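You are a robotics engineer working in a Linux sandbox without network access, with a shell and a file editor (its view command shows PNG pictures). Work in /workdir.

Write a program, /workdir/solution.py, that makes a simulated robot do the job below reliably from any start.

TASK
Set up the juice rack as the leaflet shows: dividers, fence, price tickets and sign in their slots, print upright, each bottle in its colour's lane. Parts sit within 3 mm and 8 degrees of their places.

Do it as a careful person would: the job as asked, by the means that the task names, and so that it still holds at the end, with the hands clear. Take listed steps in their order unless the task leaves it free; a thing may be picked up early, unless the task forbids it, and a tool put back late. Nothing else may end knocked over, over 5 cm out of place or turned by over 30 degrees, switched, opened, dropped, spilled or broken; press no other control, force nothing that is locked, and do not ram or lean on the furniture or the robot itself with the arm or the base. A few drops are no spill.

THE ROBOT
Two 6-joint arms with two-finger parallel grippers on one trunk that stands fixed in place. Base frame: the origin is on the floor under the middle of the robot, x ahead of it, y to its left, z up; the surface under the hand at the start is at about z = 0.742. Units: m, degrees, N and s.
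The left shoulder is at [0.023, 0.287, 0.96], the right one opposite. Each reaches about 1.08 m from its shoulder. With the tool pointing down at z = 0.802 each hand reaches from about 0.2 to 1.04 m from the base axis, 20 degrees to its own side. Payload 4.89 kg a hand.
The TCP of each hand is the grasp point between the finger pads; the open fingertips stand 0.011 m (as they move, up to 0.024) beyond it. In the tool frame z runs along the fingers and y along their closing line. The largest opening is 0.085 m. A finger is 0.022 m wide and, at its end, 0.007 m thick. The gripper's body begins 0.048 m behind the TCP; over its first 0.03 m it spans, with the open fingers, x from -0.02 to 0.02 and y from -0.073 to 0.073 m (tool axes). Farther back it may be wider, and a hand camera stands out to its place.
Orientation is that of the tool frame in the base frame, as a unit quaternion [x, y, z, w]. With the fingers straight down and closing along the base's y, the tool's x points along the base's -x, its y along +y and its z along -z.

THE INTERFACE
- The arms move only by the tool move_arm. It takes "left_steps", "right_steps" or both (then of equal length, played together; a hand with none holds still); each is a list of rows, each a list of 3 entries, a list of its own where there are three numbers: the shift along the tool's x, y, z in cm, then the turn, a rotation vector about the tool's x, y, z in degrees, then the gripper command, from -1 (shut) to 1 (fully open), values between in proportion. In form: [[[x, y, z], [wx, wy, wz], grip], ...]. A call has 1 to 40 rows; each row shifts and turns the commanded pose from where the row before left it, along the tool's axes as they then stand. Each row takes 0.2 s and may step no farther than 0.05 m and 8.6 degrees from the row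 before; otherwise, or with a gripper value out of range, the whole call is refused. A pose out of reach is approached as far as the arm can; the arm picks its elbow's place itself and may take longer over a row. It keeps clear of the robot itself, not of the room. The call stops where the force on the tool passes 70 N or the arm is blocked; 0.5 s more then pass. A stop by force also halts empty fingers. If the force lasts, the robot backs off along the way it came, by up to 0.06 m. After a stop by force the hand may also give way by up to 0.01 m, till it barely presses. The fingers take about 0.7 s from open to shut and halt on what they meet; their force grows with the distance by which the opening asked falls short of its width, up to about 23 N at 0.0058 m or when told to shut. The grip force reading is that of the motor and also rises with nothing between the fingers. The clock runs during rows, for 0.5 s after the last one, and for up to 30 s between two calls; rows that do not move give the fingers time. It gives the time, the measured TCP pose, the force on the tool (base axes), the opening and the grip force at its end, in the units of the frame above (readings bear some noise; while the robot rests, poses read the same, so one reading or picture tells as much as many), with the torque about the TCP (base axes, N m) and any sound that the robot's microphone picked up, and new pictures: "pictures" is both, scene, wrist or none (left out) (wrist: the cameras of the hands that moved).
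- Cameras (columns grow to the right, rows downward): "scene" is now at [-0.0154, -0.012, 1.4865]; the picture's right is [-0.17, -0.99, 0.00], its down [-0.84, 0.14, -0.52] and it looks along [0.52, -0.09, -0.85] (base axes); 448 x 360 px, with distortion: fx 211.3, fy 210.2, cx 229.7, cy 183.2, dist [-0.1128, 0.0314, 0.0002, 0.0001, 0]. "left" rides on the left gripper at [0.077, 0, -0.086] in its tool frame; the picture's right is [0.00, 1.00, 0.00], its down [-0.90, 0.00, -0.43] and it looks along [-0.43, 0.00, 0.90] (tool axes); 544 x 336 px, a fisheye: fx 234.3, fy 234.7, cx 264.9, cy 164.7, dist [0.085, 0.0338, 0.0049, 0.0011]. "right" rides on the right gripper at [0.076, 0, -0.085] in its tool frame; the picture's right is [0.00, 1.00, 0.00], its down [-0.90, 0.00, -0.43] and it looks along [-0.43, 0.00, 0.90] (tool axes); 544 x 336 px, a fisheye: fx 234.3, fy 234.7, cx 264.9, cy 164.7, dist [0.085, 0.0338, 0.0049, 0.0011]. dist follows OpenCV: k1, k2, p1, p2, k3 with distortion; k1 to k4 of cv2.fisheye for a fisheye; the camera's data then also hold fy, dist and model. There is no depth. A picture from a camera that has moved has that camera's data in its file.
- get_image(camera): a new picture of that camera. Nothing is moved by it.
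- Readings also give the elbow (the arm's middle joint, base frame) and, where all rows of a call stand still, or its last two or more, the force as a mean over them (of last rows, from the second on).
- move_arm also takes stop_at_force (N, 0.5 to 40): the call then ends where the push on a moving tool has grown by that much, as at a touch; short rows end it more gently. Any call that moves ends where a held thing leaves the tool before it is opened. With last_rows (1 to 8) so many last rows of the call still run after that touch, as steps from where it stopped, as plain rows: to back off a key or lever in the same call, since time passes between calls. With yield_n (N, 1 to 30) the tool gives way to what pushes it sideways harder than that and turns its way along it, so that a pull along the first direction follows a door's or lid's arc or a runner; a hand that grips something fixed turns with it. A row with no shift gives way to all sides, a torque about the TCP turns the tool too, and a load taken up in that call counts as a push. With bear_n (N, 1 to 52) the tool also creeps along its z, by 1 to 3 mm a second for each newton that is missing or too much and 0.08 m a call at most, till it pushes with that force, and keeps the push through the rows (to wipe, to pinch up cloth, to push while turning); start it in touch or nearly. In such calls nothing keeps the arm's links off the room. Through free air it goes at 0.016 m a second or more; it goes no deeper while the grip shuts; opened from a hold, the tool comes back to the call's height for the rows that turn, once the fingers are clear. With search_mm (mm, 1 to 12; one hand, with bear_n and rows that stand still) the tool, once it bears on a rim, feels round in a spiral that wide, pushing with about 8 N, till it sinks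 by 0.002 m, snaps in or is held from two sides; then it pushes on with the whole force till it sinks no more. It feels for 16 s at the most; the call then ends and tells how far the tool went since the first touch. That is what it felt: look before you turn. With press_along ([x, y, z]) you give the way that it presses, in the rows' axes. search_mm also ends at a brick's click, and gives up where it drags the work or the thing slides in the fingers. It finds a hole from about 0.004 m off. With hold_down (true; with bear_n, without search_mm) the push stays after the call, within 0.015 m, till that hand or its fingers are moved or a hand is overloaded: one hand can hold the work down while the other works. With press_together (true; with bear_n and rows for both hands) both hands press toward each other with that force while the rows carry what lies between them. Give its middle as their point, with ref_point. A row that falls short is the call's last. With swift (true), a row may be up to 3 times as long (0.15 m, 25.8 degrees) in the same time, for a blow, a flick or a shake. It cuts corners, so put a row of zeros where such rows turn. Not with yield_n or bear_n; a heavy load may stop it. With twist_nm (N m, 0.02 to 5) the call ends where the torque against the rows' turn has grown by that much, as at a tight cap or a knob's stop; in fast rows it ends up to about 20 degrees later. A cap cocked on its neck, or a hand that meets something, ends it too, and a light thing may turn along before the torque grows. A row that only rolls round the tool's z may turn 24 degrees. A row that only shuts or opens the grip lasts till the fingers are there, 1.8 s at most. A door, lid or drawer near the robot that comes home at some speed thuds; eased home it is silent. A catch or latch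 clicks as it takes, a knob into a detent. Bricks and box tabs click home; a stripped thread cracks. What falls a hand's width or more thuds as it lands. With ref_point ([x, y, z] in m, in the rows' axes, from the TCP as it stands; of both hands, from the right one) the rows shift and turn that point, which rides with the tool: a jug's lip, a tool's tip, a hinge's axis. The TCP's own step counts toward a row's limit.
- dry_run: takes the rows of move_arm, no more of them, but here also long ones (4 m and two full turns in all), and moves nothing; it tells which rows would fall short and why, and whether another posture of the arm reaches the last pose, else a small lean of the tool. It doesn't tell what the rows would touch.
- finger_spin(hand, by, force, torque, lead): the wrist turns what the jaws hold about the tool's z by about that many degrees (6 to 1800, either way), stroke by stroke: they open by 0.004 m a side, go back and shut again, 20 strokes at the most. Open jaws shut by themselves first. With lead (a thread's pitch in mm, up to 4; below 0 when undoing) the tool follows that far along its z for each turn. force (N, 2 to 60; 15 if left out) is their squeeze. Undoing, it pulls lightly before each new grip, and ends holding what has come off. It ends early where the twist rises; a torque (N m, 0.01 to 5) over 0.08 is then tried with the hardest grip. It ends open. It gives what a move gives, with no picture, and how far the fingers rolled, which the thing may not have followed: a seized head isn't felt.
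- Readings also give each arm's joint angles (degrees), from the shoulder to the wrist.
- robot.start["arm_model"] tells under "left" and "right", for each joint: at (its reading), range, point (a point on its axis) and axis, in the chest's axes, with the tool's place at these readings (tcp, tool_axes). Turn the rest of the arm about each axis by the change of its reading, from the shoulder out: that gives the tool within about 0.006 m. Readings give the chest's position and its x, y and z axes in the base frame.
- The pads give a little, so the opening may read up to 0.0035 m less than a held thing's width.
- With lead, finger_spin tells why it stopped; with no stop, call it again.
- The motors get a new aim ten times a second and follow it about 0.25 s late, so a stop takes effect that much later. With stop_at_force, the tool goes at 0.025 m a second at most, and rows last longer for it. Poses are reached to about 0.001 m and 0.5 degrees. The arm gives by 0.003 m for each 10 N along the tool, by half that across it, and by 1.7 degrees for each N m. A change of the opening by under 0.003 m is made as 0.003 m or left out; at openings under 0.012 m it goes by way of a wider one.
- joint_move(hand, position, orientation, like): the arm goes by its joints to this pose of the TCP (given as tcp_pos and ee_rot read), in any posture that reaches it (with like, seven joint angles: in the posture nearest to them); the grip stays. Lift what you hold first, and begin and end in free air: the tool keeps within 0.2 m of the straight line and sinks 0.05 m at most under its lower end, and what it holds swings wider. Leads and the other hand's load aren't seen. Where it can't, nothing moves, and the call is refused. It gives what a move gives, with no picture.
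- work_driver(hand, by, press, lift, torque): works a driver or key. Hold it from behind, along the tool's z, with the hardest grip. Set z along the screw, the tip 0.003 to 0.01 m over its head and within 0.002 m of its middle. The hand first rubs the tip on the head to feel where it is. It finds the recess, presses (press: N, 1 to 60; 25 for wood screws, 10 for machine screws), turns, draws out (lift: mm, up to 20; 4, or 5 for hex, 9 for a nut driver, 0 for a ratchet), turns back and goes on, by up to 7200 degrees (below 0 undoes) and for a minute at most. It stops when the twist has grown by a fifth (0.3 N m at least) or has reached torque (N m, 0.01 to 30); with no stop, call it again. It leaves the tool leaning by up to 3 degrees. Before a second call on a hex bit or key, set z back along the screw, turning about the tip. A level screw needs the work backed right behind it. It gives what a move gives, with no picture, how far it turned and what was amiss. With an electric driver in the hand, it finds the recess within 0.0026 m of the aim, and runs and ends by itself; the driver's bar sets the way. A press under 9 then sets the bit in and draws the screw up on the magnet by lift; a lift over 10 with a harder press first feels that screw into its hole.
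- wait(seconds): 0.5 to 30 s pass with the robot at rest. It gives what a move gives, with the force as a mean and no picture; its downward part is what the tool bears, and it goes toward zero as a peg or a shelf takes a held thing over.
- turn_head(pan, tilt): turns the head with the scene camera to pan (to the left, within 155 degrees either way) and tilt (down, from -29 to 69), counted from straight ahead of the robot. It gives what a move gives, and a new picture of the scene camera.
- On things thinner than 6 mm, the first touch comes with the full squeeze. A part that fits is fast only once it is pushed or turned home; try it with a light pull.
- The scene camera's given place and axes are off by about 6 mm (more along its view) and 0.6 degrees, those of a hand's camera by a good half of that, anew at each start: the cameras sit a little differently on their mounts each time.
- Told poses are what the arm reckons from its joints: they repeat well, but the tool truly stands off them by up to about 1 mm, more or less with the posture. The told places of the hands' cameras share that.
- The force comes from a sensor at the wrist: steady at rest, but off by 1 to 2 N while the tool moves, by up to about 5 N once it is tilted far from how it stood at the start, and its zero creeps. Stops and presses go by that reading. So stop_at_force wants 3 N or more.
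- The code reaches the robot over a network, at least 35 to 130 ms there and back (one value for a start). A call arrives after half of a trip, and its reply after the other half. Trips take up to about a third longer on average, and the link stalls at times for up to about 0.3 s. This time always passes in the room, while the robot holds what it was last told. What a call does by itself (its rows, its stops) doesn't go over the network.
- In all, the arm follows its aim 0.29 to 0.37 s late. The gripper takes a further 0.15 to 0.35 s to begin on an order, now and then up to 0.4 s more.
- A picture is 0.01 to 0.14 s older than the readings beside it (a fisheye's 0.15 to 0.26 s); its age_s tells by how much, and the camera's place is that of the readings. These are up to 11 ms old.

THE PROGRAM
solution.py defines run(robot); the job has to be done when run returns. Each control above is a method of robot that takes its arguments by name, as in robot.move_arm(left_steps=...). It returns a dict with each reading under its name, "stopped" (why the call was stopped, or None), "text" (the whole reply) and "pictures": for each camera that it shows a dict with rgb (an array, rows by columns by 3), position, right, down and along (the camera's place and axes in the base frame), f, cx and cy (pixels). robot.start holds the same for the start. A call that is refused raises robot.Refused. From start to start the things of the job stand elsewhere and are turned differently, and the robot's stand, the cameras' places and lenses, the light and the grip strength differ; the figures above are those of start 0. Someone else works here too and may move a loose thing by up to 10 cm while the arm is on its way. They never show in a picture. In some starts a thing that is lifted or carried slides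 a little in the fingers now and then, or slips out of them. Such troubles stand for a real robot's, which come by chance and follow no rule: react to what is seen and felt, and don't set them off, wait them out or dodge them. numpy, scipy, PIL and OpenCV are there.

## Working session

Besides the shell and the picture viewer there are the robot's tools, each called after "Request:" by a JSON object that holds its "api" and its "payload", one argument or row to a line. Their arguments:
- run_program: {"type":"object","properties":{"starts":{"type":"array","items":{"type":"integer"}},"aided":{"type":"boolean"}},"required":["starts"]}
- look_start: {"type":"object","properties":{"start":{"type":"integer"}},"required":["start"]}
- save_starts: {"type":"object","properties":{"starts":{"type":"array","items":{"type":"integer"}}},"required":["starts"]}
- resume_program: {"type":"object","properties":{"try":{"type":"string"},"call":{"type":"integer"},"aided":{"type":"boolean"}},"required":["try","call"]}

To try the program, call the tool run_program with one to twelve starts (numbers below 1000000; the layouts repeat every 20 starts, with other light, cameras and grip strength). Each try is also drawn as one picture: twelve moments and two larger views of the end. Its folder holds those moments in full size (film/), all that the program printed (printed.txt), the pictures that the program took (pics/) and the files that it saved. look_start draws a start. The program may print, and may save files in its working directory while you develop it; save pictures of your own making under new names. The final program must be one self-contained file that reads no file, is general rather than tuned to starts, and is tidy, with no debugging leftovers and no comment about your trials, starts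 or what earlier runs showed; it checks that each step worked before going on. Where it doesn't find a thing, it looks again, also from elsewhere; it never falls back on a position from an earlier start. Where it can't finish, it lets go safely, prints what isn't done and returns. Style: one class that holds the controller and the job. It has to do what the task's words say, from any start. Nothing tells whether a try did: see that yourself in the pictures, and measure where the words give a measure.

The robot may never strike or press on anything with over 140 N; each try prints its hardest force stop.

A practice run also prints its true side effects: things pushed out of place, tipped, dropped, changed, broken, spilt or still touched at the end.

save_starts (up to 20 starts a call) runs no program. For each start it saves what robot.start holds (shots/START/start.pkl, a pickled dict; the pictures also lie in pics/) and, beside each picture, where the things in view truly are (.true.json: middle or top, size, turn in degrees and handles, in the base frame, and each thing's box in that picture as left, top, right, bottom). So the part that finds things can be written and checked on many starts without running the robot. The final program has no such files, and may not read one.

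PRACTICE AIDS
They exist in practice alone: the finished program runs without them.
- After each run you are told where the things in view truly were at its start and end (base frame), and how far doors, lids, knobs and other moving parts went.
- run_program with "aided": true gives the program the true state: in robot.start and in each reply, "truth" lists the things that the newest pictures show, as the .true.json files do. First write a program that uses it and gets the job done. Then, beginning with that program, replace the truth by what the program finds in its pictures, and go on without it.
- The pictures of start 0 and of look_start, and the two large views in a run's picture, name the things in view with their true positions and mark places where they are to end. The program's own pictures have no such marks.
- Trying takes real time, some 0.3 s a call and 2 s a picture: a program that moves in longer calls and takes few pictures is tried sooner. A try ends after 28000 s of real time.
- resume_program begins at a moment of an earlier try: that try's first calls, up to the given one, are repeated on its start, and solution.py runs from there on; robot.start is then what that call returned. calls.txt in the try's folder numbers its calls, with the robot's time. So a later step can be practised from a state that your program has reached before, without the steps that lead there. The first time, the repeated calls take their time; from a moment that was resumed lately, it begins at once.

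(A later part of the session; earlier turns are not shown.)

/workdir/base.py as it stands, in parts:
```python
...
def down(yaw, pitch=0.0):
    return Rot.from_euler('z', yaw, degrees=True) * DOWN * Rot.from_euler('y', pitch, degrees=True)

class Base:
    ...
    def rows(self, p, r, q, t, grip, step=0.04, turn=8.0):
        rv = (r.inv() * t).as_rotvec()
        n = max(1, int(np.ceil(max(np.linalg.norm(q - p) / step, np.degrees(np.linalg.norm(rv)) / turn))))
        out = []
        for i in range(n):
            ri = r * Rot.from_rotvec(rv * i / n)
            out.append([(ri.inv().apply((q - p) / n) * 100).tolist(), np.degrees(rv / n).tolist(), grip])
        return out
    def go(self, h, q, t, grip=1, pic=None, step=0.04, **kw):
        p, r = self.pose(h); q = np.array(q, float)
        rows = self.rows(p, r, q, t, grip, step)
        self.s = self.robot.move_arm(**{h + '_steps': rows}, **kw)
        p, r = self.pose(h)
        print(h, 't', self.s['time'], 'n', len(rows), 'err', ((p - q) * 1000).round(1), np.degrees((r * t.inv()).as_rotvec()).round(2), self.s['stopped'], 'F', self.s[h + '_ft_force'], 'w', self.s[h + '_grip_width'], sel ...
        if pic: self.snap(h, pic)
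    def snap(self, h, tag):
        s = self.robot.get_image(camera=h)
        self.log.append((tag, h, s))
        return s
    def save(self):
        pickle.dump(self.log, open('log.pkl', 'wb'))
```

View /workdir/tmp/b.png

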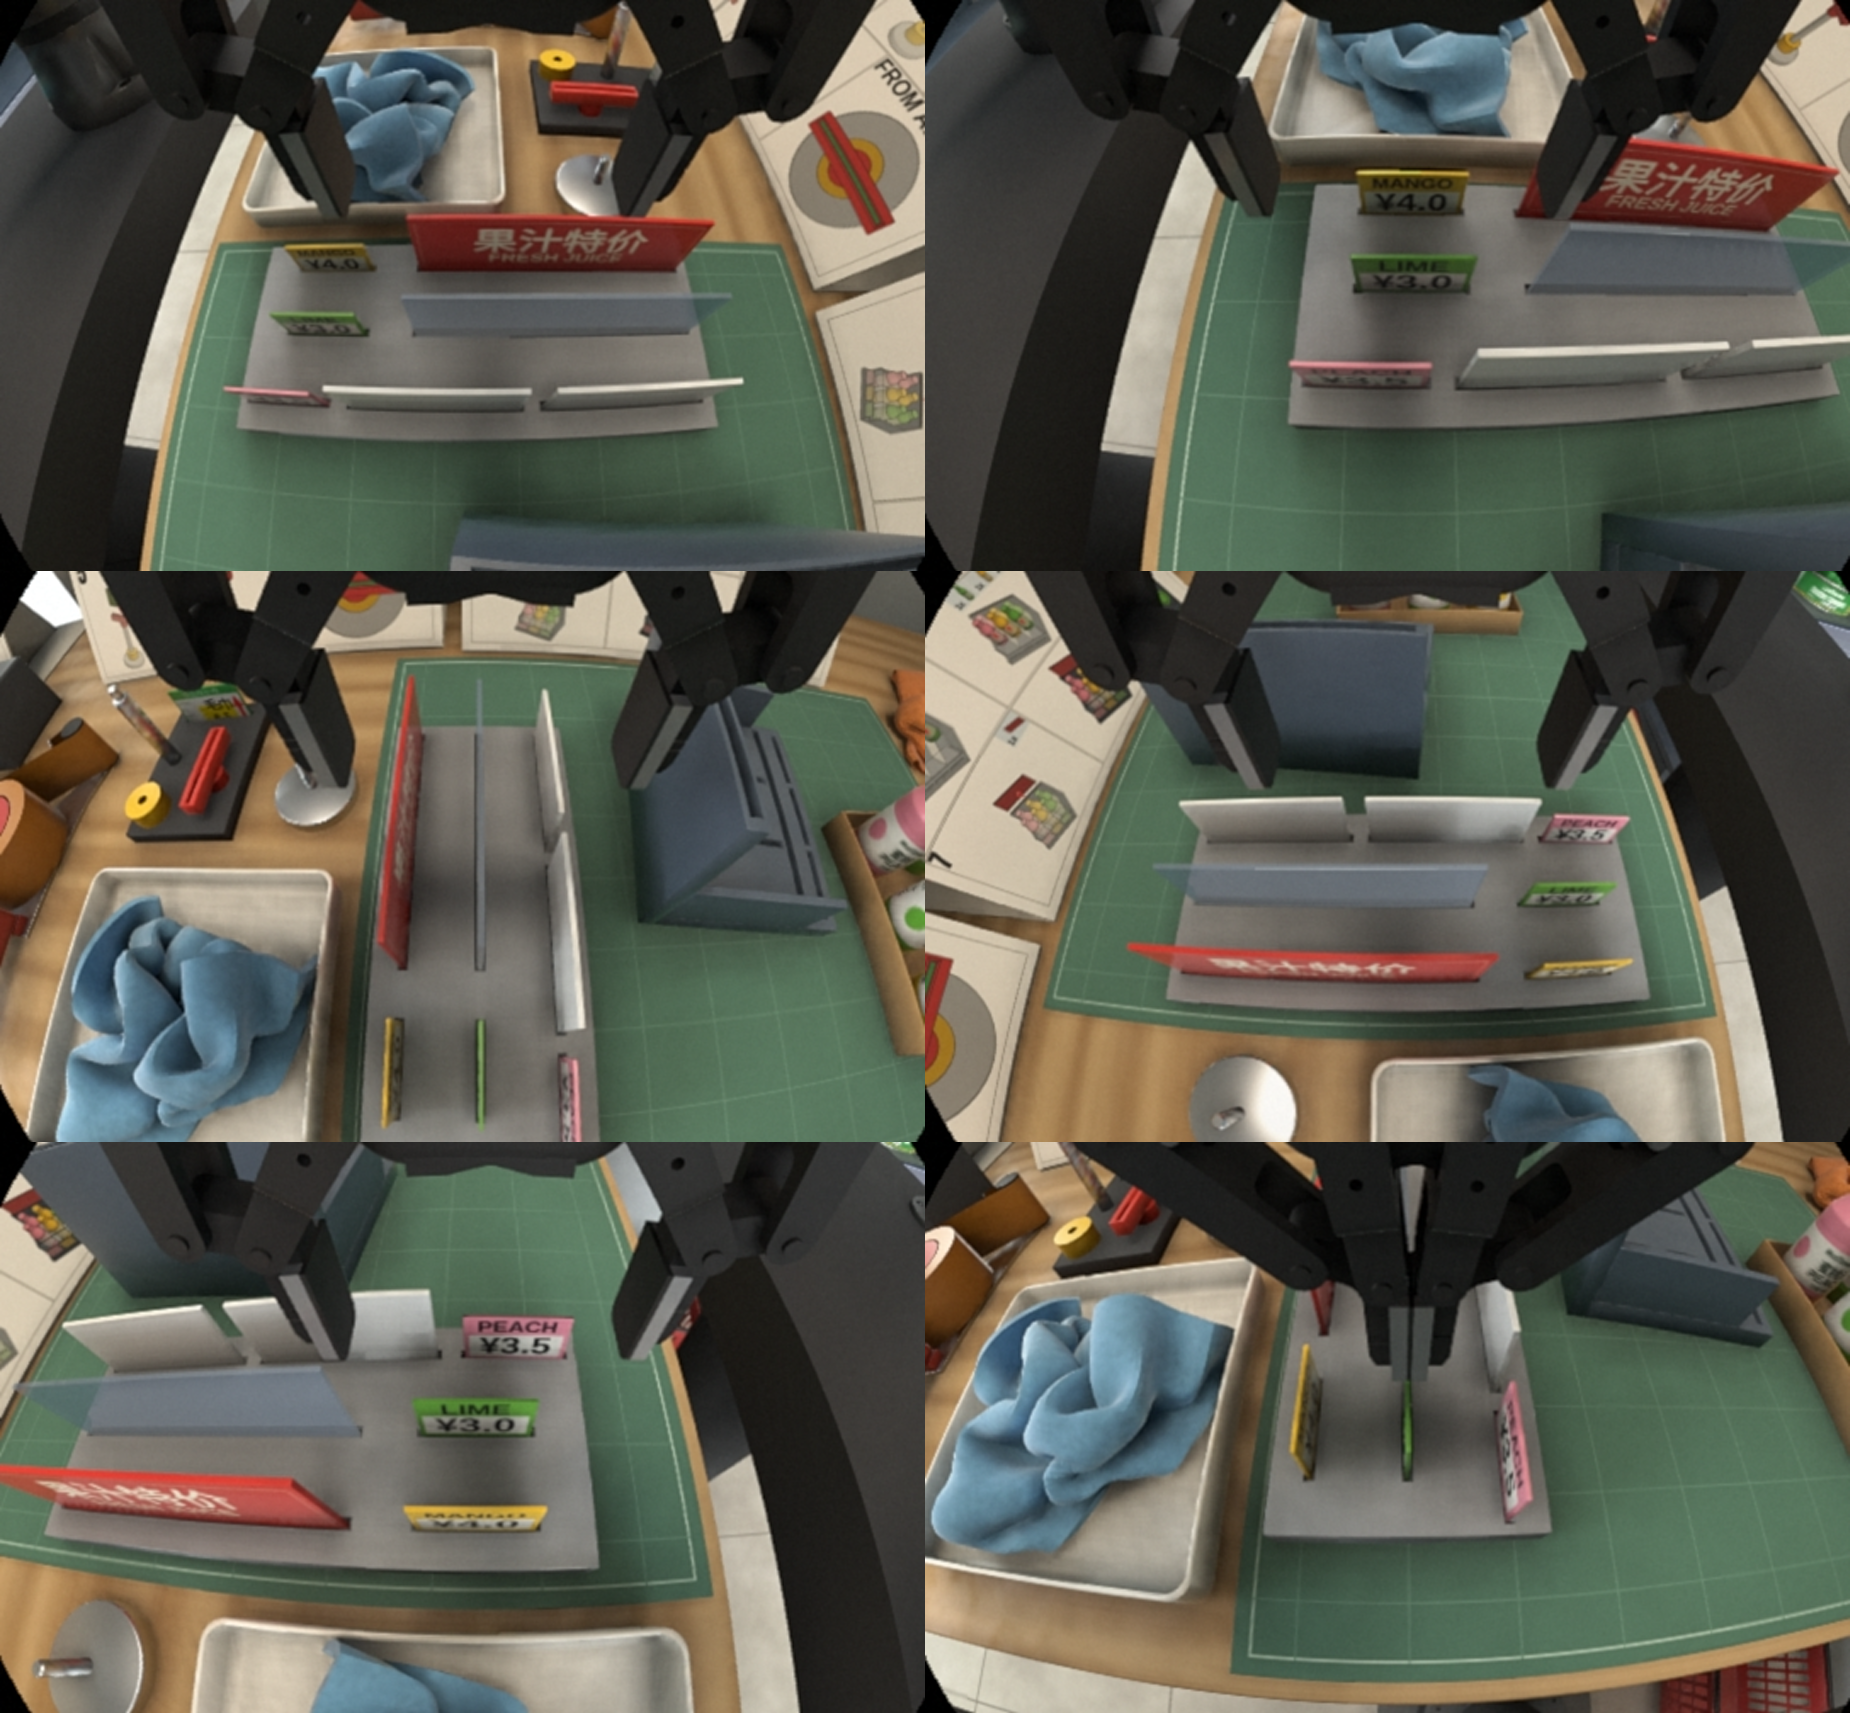

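```bash
cd /workdir; cat > vis0.py <<'E'
import numpy as np, cv2, pickle
from scipy.spatial.transform import Rotation as Rot
class View:
    def __init__(s,p):
        s.p=p; s.rgb=p['rgb']; s.C0=np.array(p['position'],float)
        M=np.array([p['right'],p['down'],p['along']],float).T
        u,_,vt=np.linalg.svd(M); s.R0=u@vt; s.set(np.zeros(6))
    def set(s,c):
        s.C=s.C0+s.R0@c[:3]; s.R=s.R0@Rot.from_rotvec(c[3:]).as_matrix()
    def proj(s,P):
        p=s.p; X=(np.asarray(P)-s.C)@s.R; k=p['dist']
        if p['model']=='fisheye':
            r=np.hypot(X[...,0],X[...,1])+1e-12; t=np.arctan2(r,X[...,2]); t2=t*t
            d=t*(1+t2*(k[0]+t2*(k[1]+t2*(k[2]+t2*k[3]))))/r
            x,y=X[...,0]*d,X[...,1]*d
        else:
            a,b=X[...,0]/X[...,2],X[...,1]/X[...,2]; r2=a*a+b*b
            d=1+r2*(k[0]+r2*(k[1]+r2*k[4]))
            x=a*d+2*k[2]*a*b+k[3]*(r2+2*a*a); y=b*d+k[2]*(r2+2*b*b)+2*k[3]*a*b
        return np.stack([p['f']*x+p['cx'],p['fy']*y+p['cy']],-1)
    def sample(s,P):
        uv=s.proj(P).astype(np.float32)
        return cv2.remap(s.rgb,uv[...,0],uv[...,1],cv2.INTER_CUBIC)
def rz(a): c,s=np.cos(a),np.sin(a); return np.array([[c,-s,0],[s,c,0],[0,0,1]])
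def grid(im,x0,y1,res,step=10):
    im=np.ascontiguousarray(im[:,:,::-1]); h,w=im.shape[:2]
    for x in range(int(np.ceil(x0/step))*step,int(x0+w*res),step):
        c=int((x-x0)/res); cv2.line(im,(c,0),(c,8),(0,255,255),1); cv2.putText(im,str(x),(c-10,20),0,0.35,(0,255,255),1)
        for y in range(int(y1//step)*step,int(y1-h*res),-step):
            im[min(h-1,int((y1-y)/res)),min(c,w-1)]=(0,255,255)
    for y in range(int(y1//step)*step,int(y1-h*res),-step):
        r=int((y1-y)/res); cv2.line(im,(0,r),(8,r),(0,255,255),1); cv2.putText(im,str(y),(10,r+4),0,0.35,(0,255,255),1)
    return im
E
python3 -c "
from vis0 import *
L=pickle.load(open('runs/003_start0/log.pkl','rb'))
V=[View(s['pictures'][h]) for t,h,s in L]
o=np.array([0.497,-0.022,0.742]);R=rz(np.radians(-6))
ims=[]
for i,z in ((10,16),(14,16),(13,125),(9,16)):
    res=0.25;x,y=np.meshgrid(np.arange(-110,110,res),np.arange(95,-95,-res))
    P=np.stack([x,y,x*0+z],-1)/1000@R.T+o
    ims.append(grid(np.clip(V[i].sample(P)*1.5,0,255).astype(np.uint8),-110,95,res))
cv2.imwrite('tmp/a.png',np.vstack([np.hstack(ims[:2]),np.hstack(ims[2:])]))
"
```

```text
(no output)
```

View /workdir/tmp/a.png

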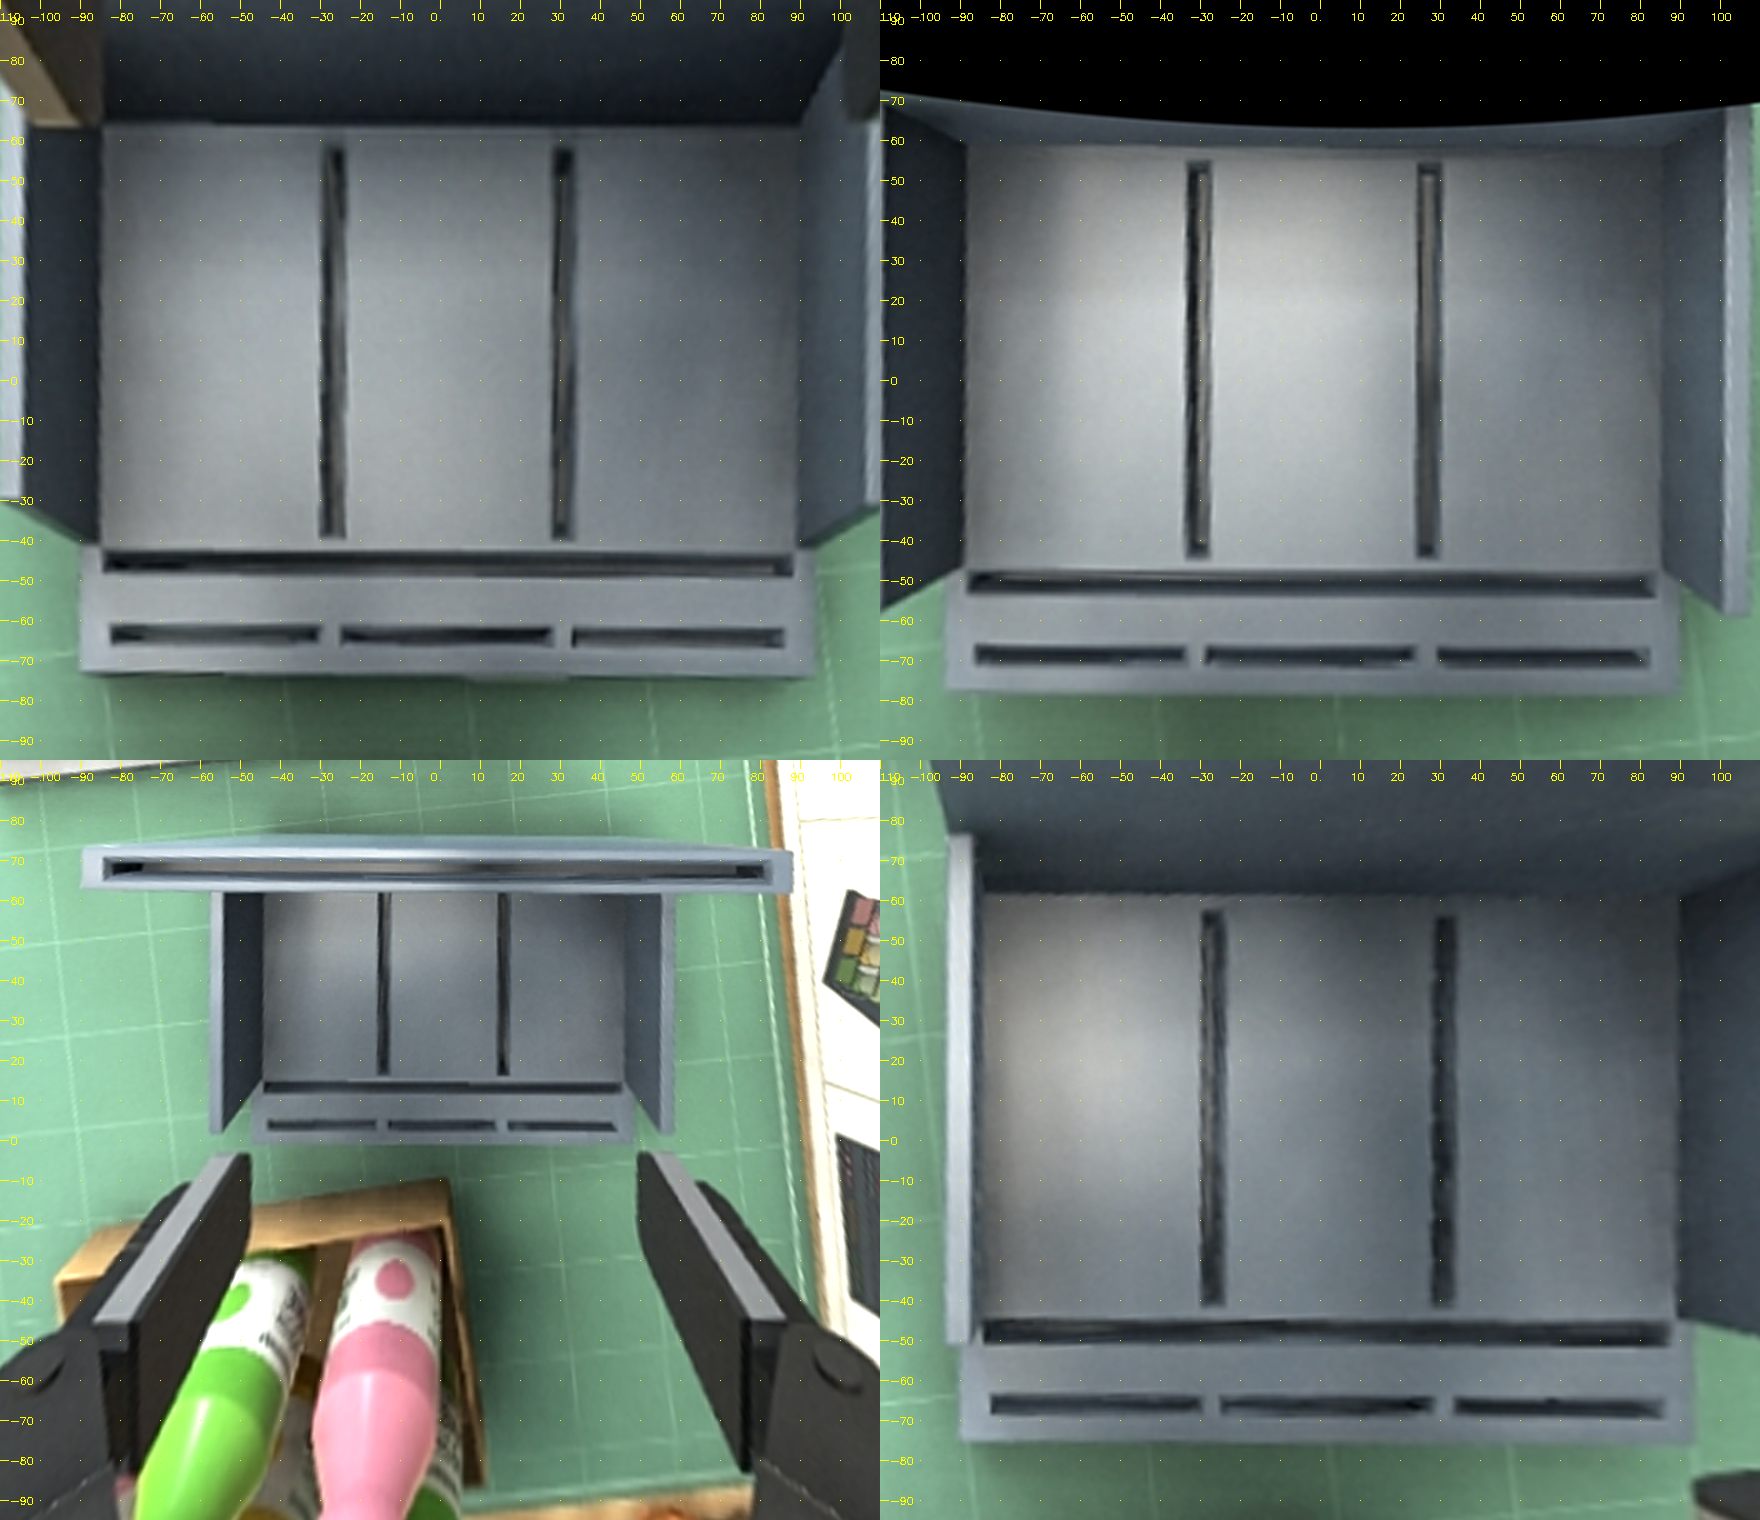

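```bash
cd /workdir; cat > fit0.py <<'E'
from vis0 import *
from scipy.optimize import least_squares
from scipy.ndimage import map_coordinates
D0=dict(W=96,F=-77.5,B=77.5,H=125,hb=16,wy=65.5,sx=91,sy=-45,sh=50,dx=30.5,dw=3,dy0=-43,dy1=60,fx=89.5,fy=-50,fw=3,tx=60.5,tl=27.5,ty=-69,tw=2.5,gx=89.5,gy=71.5,gw=3)
def model(d):
    E=[]
    def rect(x0,x1,y0,y1,z,pol):
        E.extend([((x0,y0,z),(x1,y0,z),(0,-1,0),pol),((x0,y1,z),(x1,y1,z),(0,1,0),pol),((x0,y0,z),(x0,y1,z),(-1,0,0),pol),((x1,y0,z),(x1,y1,z),(1,0,0),pol)])
    g=type('o',(),d)
    for s in(-1,1): rect(s*g.dx-g.dw,s*g.dx+g.dw,g.dy0,g.dy1,g.hb,1)
    rect(-g.fx,g.fx,g.fy-g.fw,g.fy+g.fw,g.hb,1)
    for s in(-1,0,1): rect(s*g.tx-g.tl,s*g.tx+g.tl,g.ty-g.tw,g.ty+g.tw,g.hb,1)
    rect(-g.gx,g.gx,g.gy-g.gw,g.gy+g.gw,g.H,1)
    rect(-g.W,g.W,g.wy,g.B,g.H,0)
    z=(0,0,0)
    E.append(((-g.W,g.F,g.hb),(g.W,g.F,g.hb),z,0)); E.append(((-g.sx,g.wy,g.hb),(g.sx,g.wy,g.hb),z,0))
    for s in(-1,1):
        rect(*sorted((s*g.sx,s*g.W)),g.sy,g.wy,g.sh,0)
        E+= [((s*g.W,g.F,g.hb),(s*g.W,g.sy,g.hb),z,0),((s*g.sx,g.sy,g.hb),(s*g.sx,g.wy,g.hb),z,0),((s*g.W,g.wy,g.sh),(s*g.W,g.wy,g.H),z,0)]
    boxes=[((-g.W,g.F,0),(g.W,g.B,g.hb)),((-g.W,g.wy,0),(g.W,g.B,g.H)),((-g.W,g.sy,0),(-g.sx,g.wy,g.sh)),((g.sx,g.sy,0),(g.W,g.wy,g.sh))]
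    return E,np.array(boxes)/1000
def samples(E,ns=None):
    if ns is None: ns=[max(1,int(np.linalg.norm(np.subtract(b,a))/5)) for a,b,_,_ in E]
    P=[];T=[];N=[]
    for (a,b,n,pol),k in zip(E,ns):
        a=np.array(a,float);b=np.array(b,float)
        for t in (np.arange(k)+.5)/k: P.append((a+(b-a)*t)/1000);T.append((b-a)/np.linalg.norm(b-a));N.append(np.array(n)*pol)
    return np.array(P),np.array(T),np.array(N,float),ns
def hidden(P,C,boxes):
    d=C-P; h=np.zeros(len(P),bool)
    for lo,hi in boxes:
        a=(lo+2e-4-P)/(d+1e-12);b=(hi-2e-4-P)/(d+1e-12)
        t0=np.minimum(a,b).max(1);t1=np.maximum(a,b).min(1); h|=(t0<t1)&(t1>0)&(t0<1)
    return h
def measure(v,Pw,Tw,Nw,rng,mask):
    uv=v.proj(Pw);t=v.proj(Pw+Tw*1e-3)-uv;t/=np.linalg.norm(t,axis=1)[:,None];n=np.stack([-t[:,1],t[:,0]],1)
    pol=np.sign(((v.proj(Pw+Nw*1e-3)-uv)*n).sum(1))
    s=np.arange(-rng-.5,rng+.51,.25)
    q=uv[:,None,None]+n[:,None,None]*s[None,:,None,None]+t[:,None,None]*np.array([-1,0,1.])[None,None,:,None]
    prof=np.stack([map_coordinates(v.rgb[...,c].astype(float),[q[...,1],q[...,0]],order=3,mode='nearest').mean(2) for c in range(3)],-1)
    g=prof[:,4:]-prof[:,:-4];s=s[2:-2]
    m=np.where(pol[:,None]!=0,g.mean(2)*pol[:,None],np.sqrt((g**2).mean(2)))
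    pk=(m[:,1:-1]>=m[:,:-2])&(m[:,1:-1]>m[:,2:])
    sc=np.where(pk,m[:,1:-1]*np.exp(-.5*(s[1:-1]/rng/.7)**2),0);k=sc.argmax(1)+1;i=np.arange(len(k))
    a,b,c=m[i,k-1],m[i,k],m[i,k+1];off=s[k]+.25*.5*(a-c)/(a-2*b+c-1e-9)
    ok=(sc.max(1)>3)&(uv[:,0]>8)&(uv[:,0]<536)&(uv[:,1]>6)&(uv[:,1]<330)
    ok&=~mask[np.clip(uv[:,1],0,335).astype(int),np.clip(uv[:,0],0,543).astype(int)]
    return uv+n*off[:,None],n,ok
def fit(V,mask,model,D0,pose,fixed,rngs=(8,6,4,3,2,2,2,2),free_from=3,cam0=np.zeros(6),camfree=True):
    keys=[k for k in D0 if k not in fixed]
    x=np.r_[pose,cam0,[D0[k]/1000 for k in keys]]
    ns=samples(model(D0)[0])[3]
    def unpack(x):
        d=dict(D0);d.update(zip(keys,x[10:]*1000));E,B=model(d);P,T,N,_=samples(E,ns);R=rz(x[3])
        for v in V:v.set(x[4:10])
        return P,T,N,B,R,x[:3]
    x0=x.copy()
    for it,rng in enumerate(rngs):
        P,T,N,B,R,o=unpack(x);M=[]
        for v in V:
            q,n,ok=measure(v,P@R.T+o,T@R.T,N@R.T,rng,mask);ok&=~hidden(P,(v.C-o)@R,B);M.append((q,n,ok))
        def res(x):
            P,T,N,B,R,o=unpack(x)
            return np.concatenate([((v.proj(P[ok]@R.T+o)-q[ok])*n[ok]).sum(1) for v,(q,n,ok) in zip(V,M)]+[(x[10:]-x0[10:])*(1e5 if it<free_from else 10),(x[4:10]-cam0)*(30 if camfree else 1e5)])
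        r=least_squares(res,x,loss='cauchy',f_scale=rng/8,x_scale=1e-3,max_nfev=12);x=r.x
        print(it,len(r.fun),np.median(abs(r.fun)).round(3),x[:3].round(4),np.degrees(x[3]).round(2),(x[4:7]*1000).round(2),np.degrees(x[7:10]).round(2))
    print({k:round(float(a),2) for k,a in zip(keys,x[10:]*1000)})
    P,T,N,B,R,o=unpack(x);ims=[]
    for v,(q,n,ok) in zip(V,M):
        im=cv2.resize(v.rgb[:,:,::-1],None,fx=3,fy=3,interpolation=cv2.INTER_CUBIC)
        for a,b in zip(v.proj(P[ok]@R.T+o),q[ok]):
            cv2.circle(im,tuple(((a+.5)*3).astype(int)),1,(0,255,0) if np.linalg.norm(a-b)<.5 else (0,0,255),-1)
        ims.append(im)
    return x,ims
if __name__=='__main__':
    L=pickle.load(open('runs/003_start0/log.pkl','rb'))
    V=[View(s['pictures'][h]) for t,h,s in L]
    mask=cv2.dilate((np.median([v.rgb.max(2) for v in V[1:16]],0)<50).astype(np.uint8),np.ones((15,15)))>0
    x,ims=fit([V[i] for i in (5,7,8,9,10,11,12,13,14)],mask,model,D0,[0.497,-0.022,0.742,np.radians(-6)],['F'])
    cv2.imwrite('tmp/a.png',np.vstack([ims[4],ims[5]]))
E
time python3 fit0.py
```

```text
0 4098 0.591 [ 0.4969 -0.0218  0.7326] -6.29 [ 0.57 -4.68 -0.67] [0.05 0.3  0.1 ]
1 4325 0.465 [ 0.4969 -0.0219  0.7395] -6.31 [ 0.32 -1.81 -6.98] [0.09 0.39 0.15]
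2 4350 0.363 [ 0.4969 -0.0219  0.7399] -6.34 [ 0.82 -1.58 -7.57] [0.06 0.27 0.15]
3 4337 0.262 [ 0.497  -0.0216  0.7431] -6.35 [ 1.31 -1.18 -8.92] [-0.05  0.15  0.13]
4 4343 0.227 [ 0.497  -0.0216  0.743 ] -6.33 [ 1.69 -1.4  -8.8 ] [-0.08  0.07  0.08]
5 4338 0.226 [ 0.497  -0.0216  0.743 ] -6.33 [ 1.76 -1.4  -8.78] [-0.08  0.05  0.07]
6 4337 0.225 [ 0.497  -0.0216  0.743 ] -6.33 [ 1.78 -1.4  -8.78] [-0.08  0.05  0.07]
7 4339 0.225 [ 0.497  -0.0216  0.743 ] -6.32 [ 1.78 -1.4  -8.77] [-0.08  0.05  0.07]
{'W': 95.49, 'B': 74.36, 'H': 122.74, 'hb': 13.41, 'wy': 65.09, 'sx': 90.34, 'sy': -44.2, 'sh': 55.0, 'dx': 30.03, 'dw': 3.22, 'dy0': -42.47, 'dy1': 59.08, 'fx': 89.69, 'fy': -48.88, 'fw': 3.23, 'tx': 60.04, 'tl': 27.65, 'ty': -67.9, 'tw': 2.6, 'gx': 89.81, 'gy': 71.16, 'gw': 3.21}
real	0m16.298s
user	0m22.930s
sys	0m0.395s
```

View /workdir/tmp/a.png

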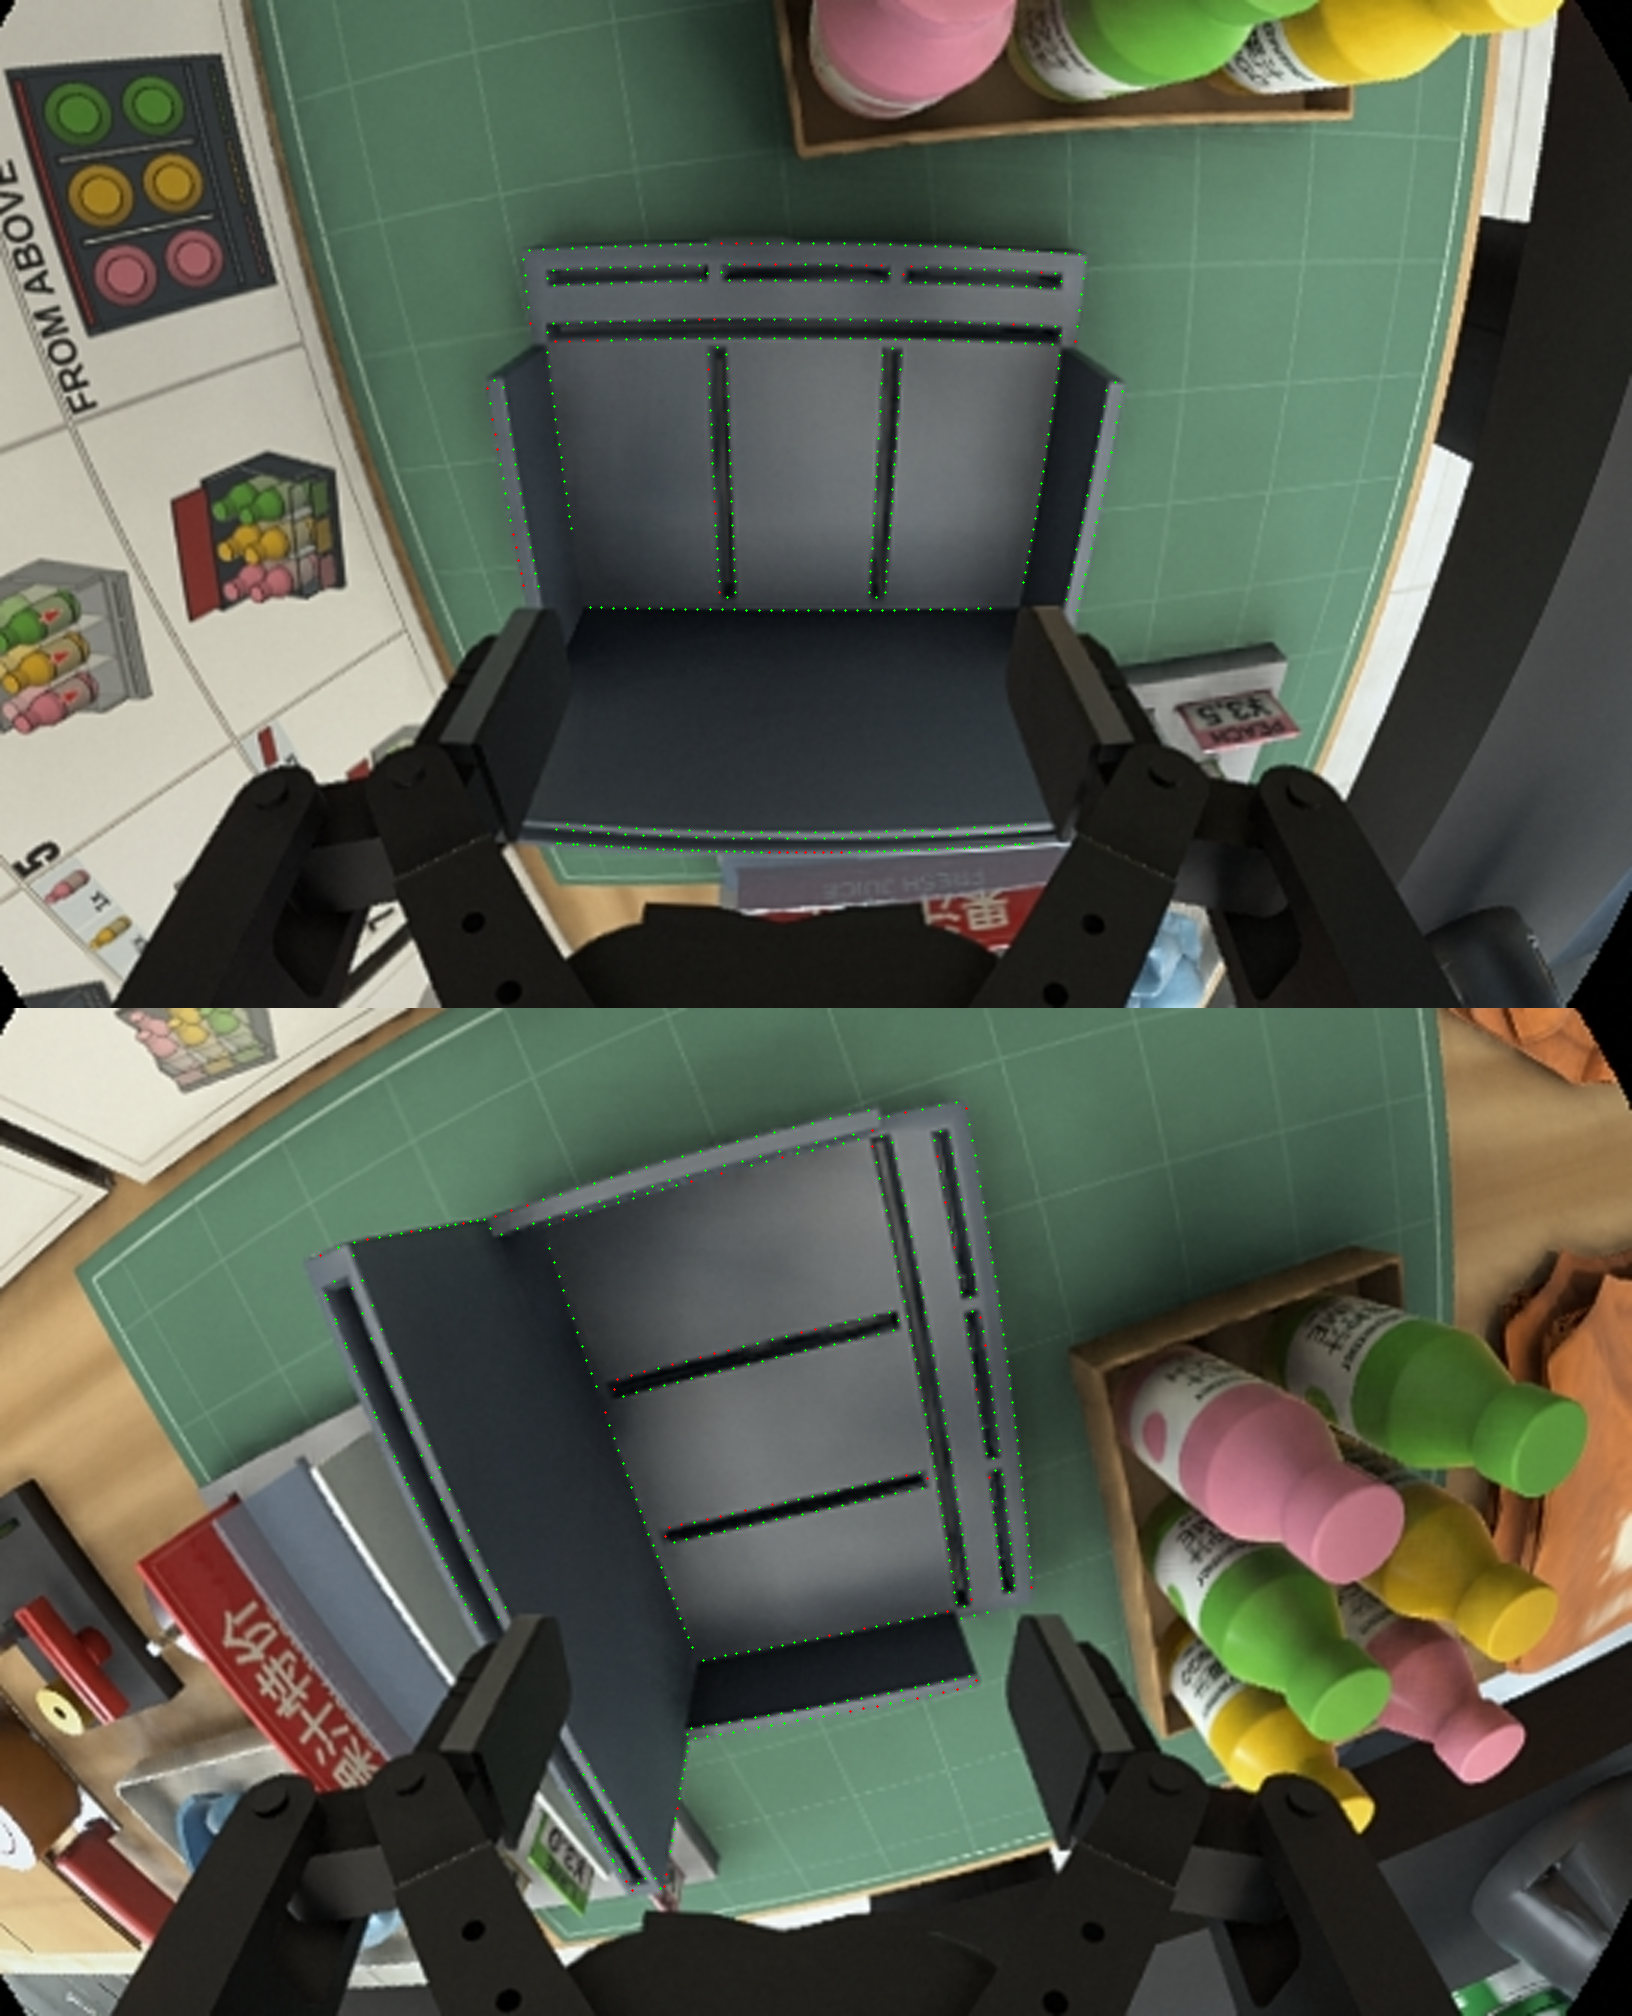

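```bash
cd /workdir; cat > m1.py <<'E'
from vis0 import *
from scipy.optimize import least_squares
L=pickle.load(open('runs/003_start0/log.pkl','rb'))
V=[View(s['pictures'][h]) for t,h,s in L]
c=np.r_[np.array([1.78,-1.4,-8.77])/1000,np.radians([-.08,.05,.07])]
for v in V[1:16]: v.set(c)
def ray(v,uv):
    p=v.p;K=np.array([[p['f'],0,p['cx']],[0,p['fy'],p['cy']],[0,0,1]])
    return cv2.fisheye.undistortPoints(np.array(uv,float)[None],K,p['dist'])[0]
v=V[5]
cs=np.array([[783,1198],[953,1202],[936,1332],[778,1330]],float);cs[:,1]-=840;cs=(cs+.5)/2.5-.5;cs=np.array([543,335])-cs
H=cv2.getPerspectiveTransform(np.float32([[-96,77.5],[96,77.5],[96,-77.5],[-96,-77.5]]),ray(v,cs).astype(np.float32))
res=0.25;x,y=np.meshgrid(np.arange(-110,110,res),np.arange(95,-95,-res))
q=np.stack([x,y,x*0+1],-1)@H.T;q/=q[...,2:]
a=grid(np.clip(v.sample(q@v.R.T+v.C)*1.3,0,255).astype(np.uint8),-110,95,res)
ims=[a]
for i,b in ((14,[0.458,-0.16]),(11,[0.461,-0.225])):
    v=V[i];o=np.r_[b,0.746];d=o-v.C;d[2]=0;d/=np.linalg.norm(d);e=np.array([d[1],-d[0],0])
    x,y=np.meshgrid(np.arange(-50,50,res),np.arange(160,-30,-res))
    ims.append(grid(v.sample(o+x[...,None]*e/1000+y[...,None]*np.array([0,0,1e-3])),-50,160,res))
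cv2.imwrite('tmp/a.png',np.hstack(ims))
E
python3 m1.py
```

```text
(no output)
```

View /workdir/tmp/a.png

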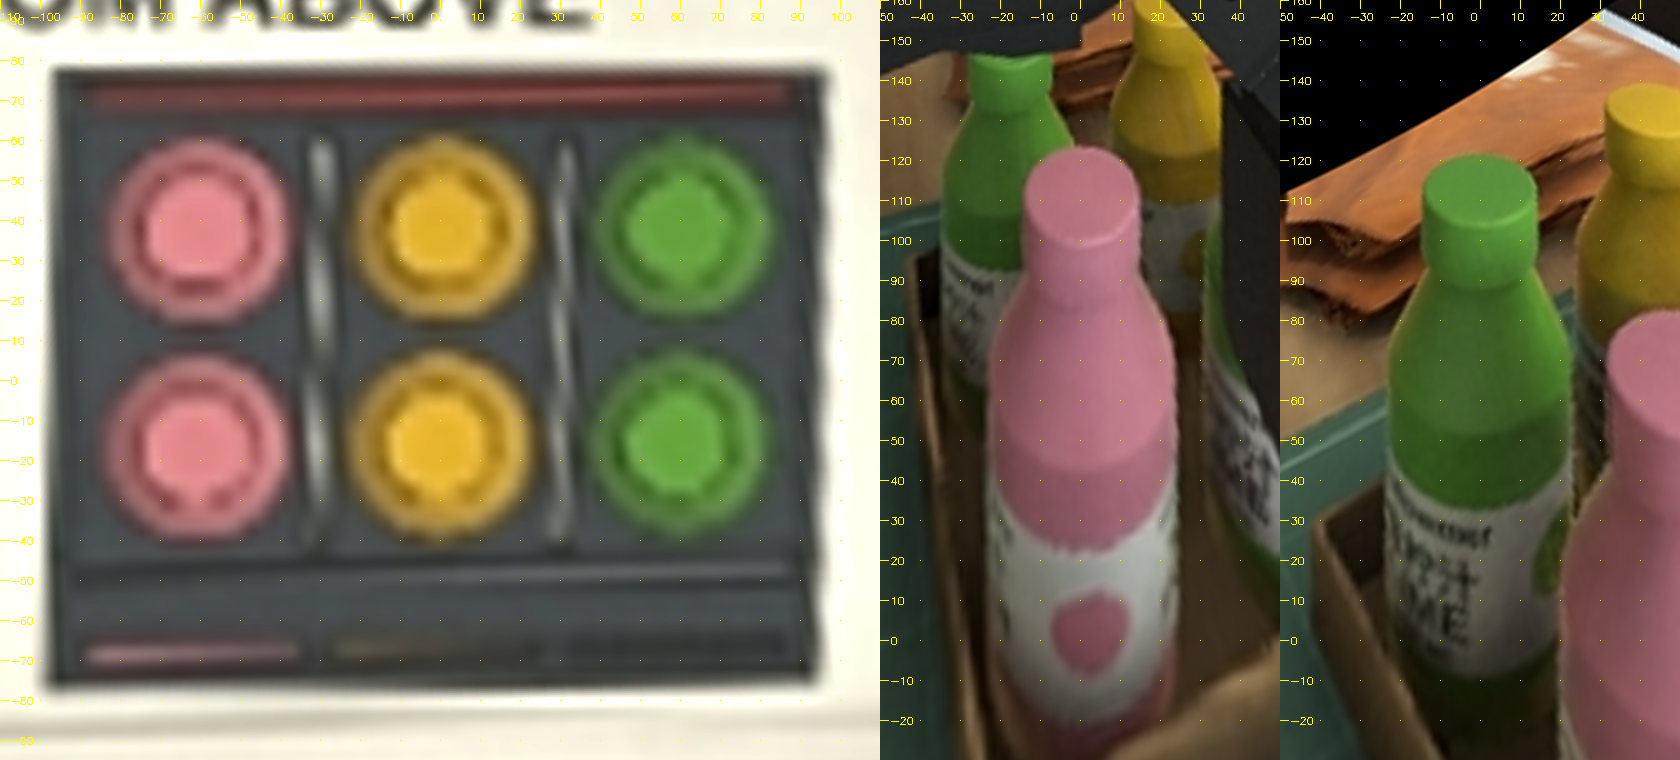

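```bash
cd /workdir; sed -i 's/        rows = self.rows(p, r, q, t, grip, step)/        rows = self.rows(p, r, q, t, grip, step) + [[[0,0,0],[0,0,0],grip]]*(3 if pic else 0)/' base.py; cp base.py solution.py; cat >> solution.py <<'E'

def run(robot):
    b = Base(robot)
    def raw(rows, **kw):
        b.s = robot.move_arm(left_steps=rows, **kw)
        print('raw', rows[0], len(rows), b.s['time'], b.s['left_tcp_pos'], b.s['left_ee_rot'], b.s['left_grip_width'], b.s['left_grasp_force'], b.s['left_ft_force'], b.s['stopped'])
    Z=[0,0,0]
    try:
        b.go('right', [0.45, -0.45, 1.05], down(0))
        b.go('left', [0.50, -0.02, 0.95], down(0))
        for i in range(2): raw([[Z,Z,1]])
        for g in (0.5,0,-0.5,-0.8,-0.9,-1): raw([[[0.03,0,0],Z,g]]+[[Z,Z,g]]*3)
        for g in (1,): raw([[Z,Z,g]])
        b.go('left', [0.50, -0.02, 0.90], down(-6), pic='rack')
        b.go('left', [0.50, -0.04, 0.90], down(84), pic='rack')
        b.go('left', [0.49, -0.07, 0.83], down(84), pic='rack')
        b.go('left', [0.49, -0.04, 0.90], down(84))
        b.go('left', [0.51, 0.12, 0.89], down(84,25), pic='rack')
        b.go('left', [0.52, 0.046, 0.895], down(-6,20), pic='rack')
        b.go('left', [0.50, -0.02, 0.91], down(-6,-25), pic='rack')
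        b.go('left', [0.50, -0.05, 0.90], down(-96), pic='rack')
        b.go('left', [0.50, -0.09, 0.92], down(-96,25), pic='rack')
        b.go('left', [0.48, -0.03, 0.90], down(-180), pic='rack')
        b.go('left', [0.42, 0.17, 0.90], down(-180), pic='hold')
        b.go('left', [0.42, 0.17, 0.90], down(-90), pic='hold')
        b.go('left', [0.50, 0.17, 0.90], down(0), pic='hold')
        b.go('left', [0.36, 0.17, 0.86], down(0), grip=-0.5, pic='hold')
        b.go('left', [0.42, 0.20, 0.90], down(90), pic='hold')
        b.go('left', [0.55, -0.17, 0.95], down(0,-15))
        b.go('left', [0.64, -0.17, 0.85], down(0,-20), pic='leaf')
        b.go('left', [0.55, -0.17, 0.95], down(0,-15))
        b.go('left', [0.40, -0.195, 0.92], down(0), pic='bot')
        b.go('left', [0.40, -0.195, 0.92], down(-90), pic='bot')
        b.go('left', [0.62, -0.05, 1.08], down(90), grip=-1)
        b.go('right', [0.62, -0.25, 1.18], down(90,-55), pic='grip')
        b.go('left', [0.62, -0.05, 1.08], down(0), grip=-1)
        b.snap('right','grip')
    finally:
        b.save()
E
```

```text
(no output)
```

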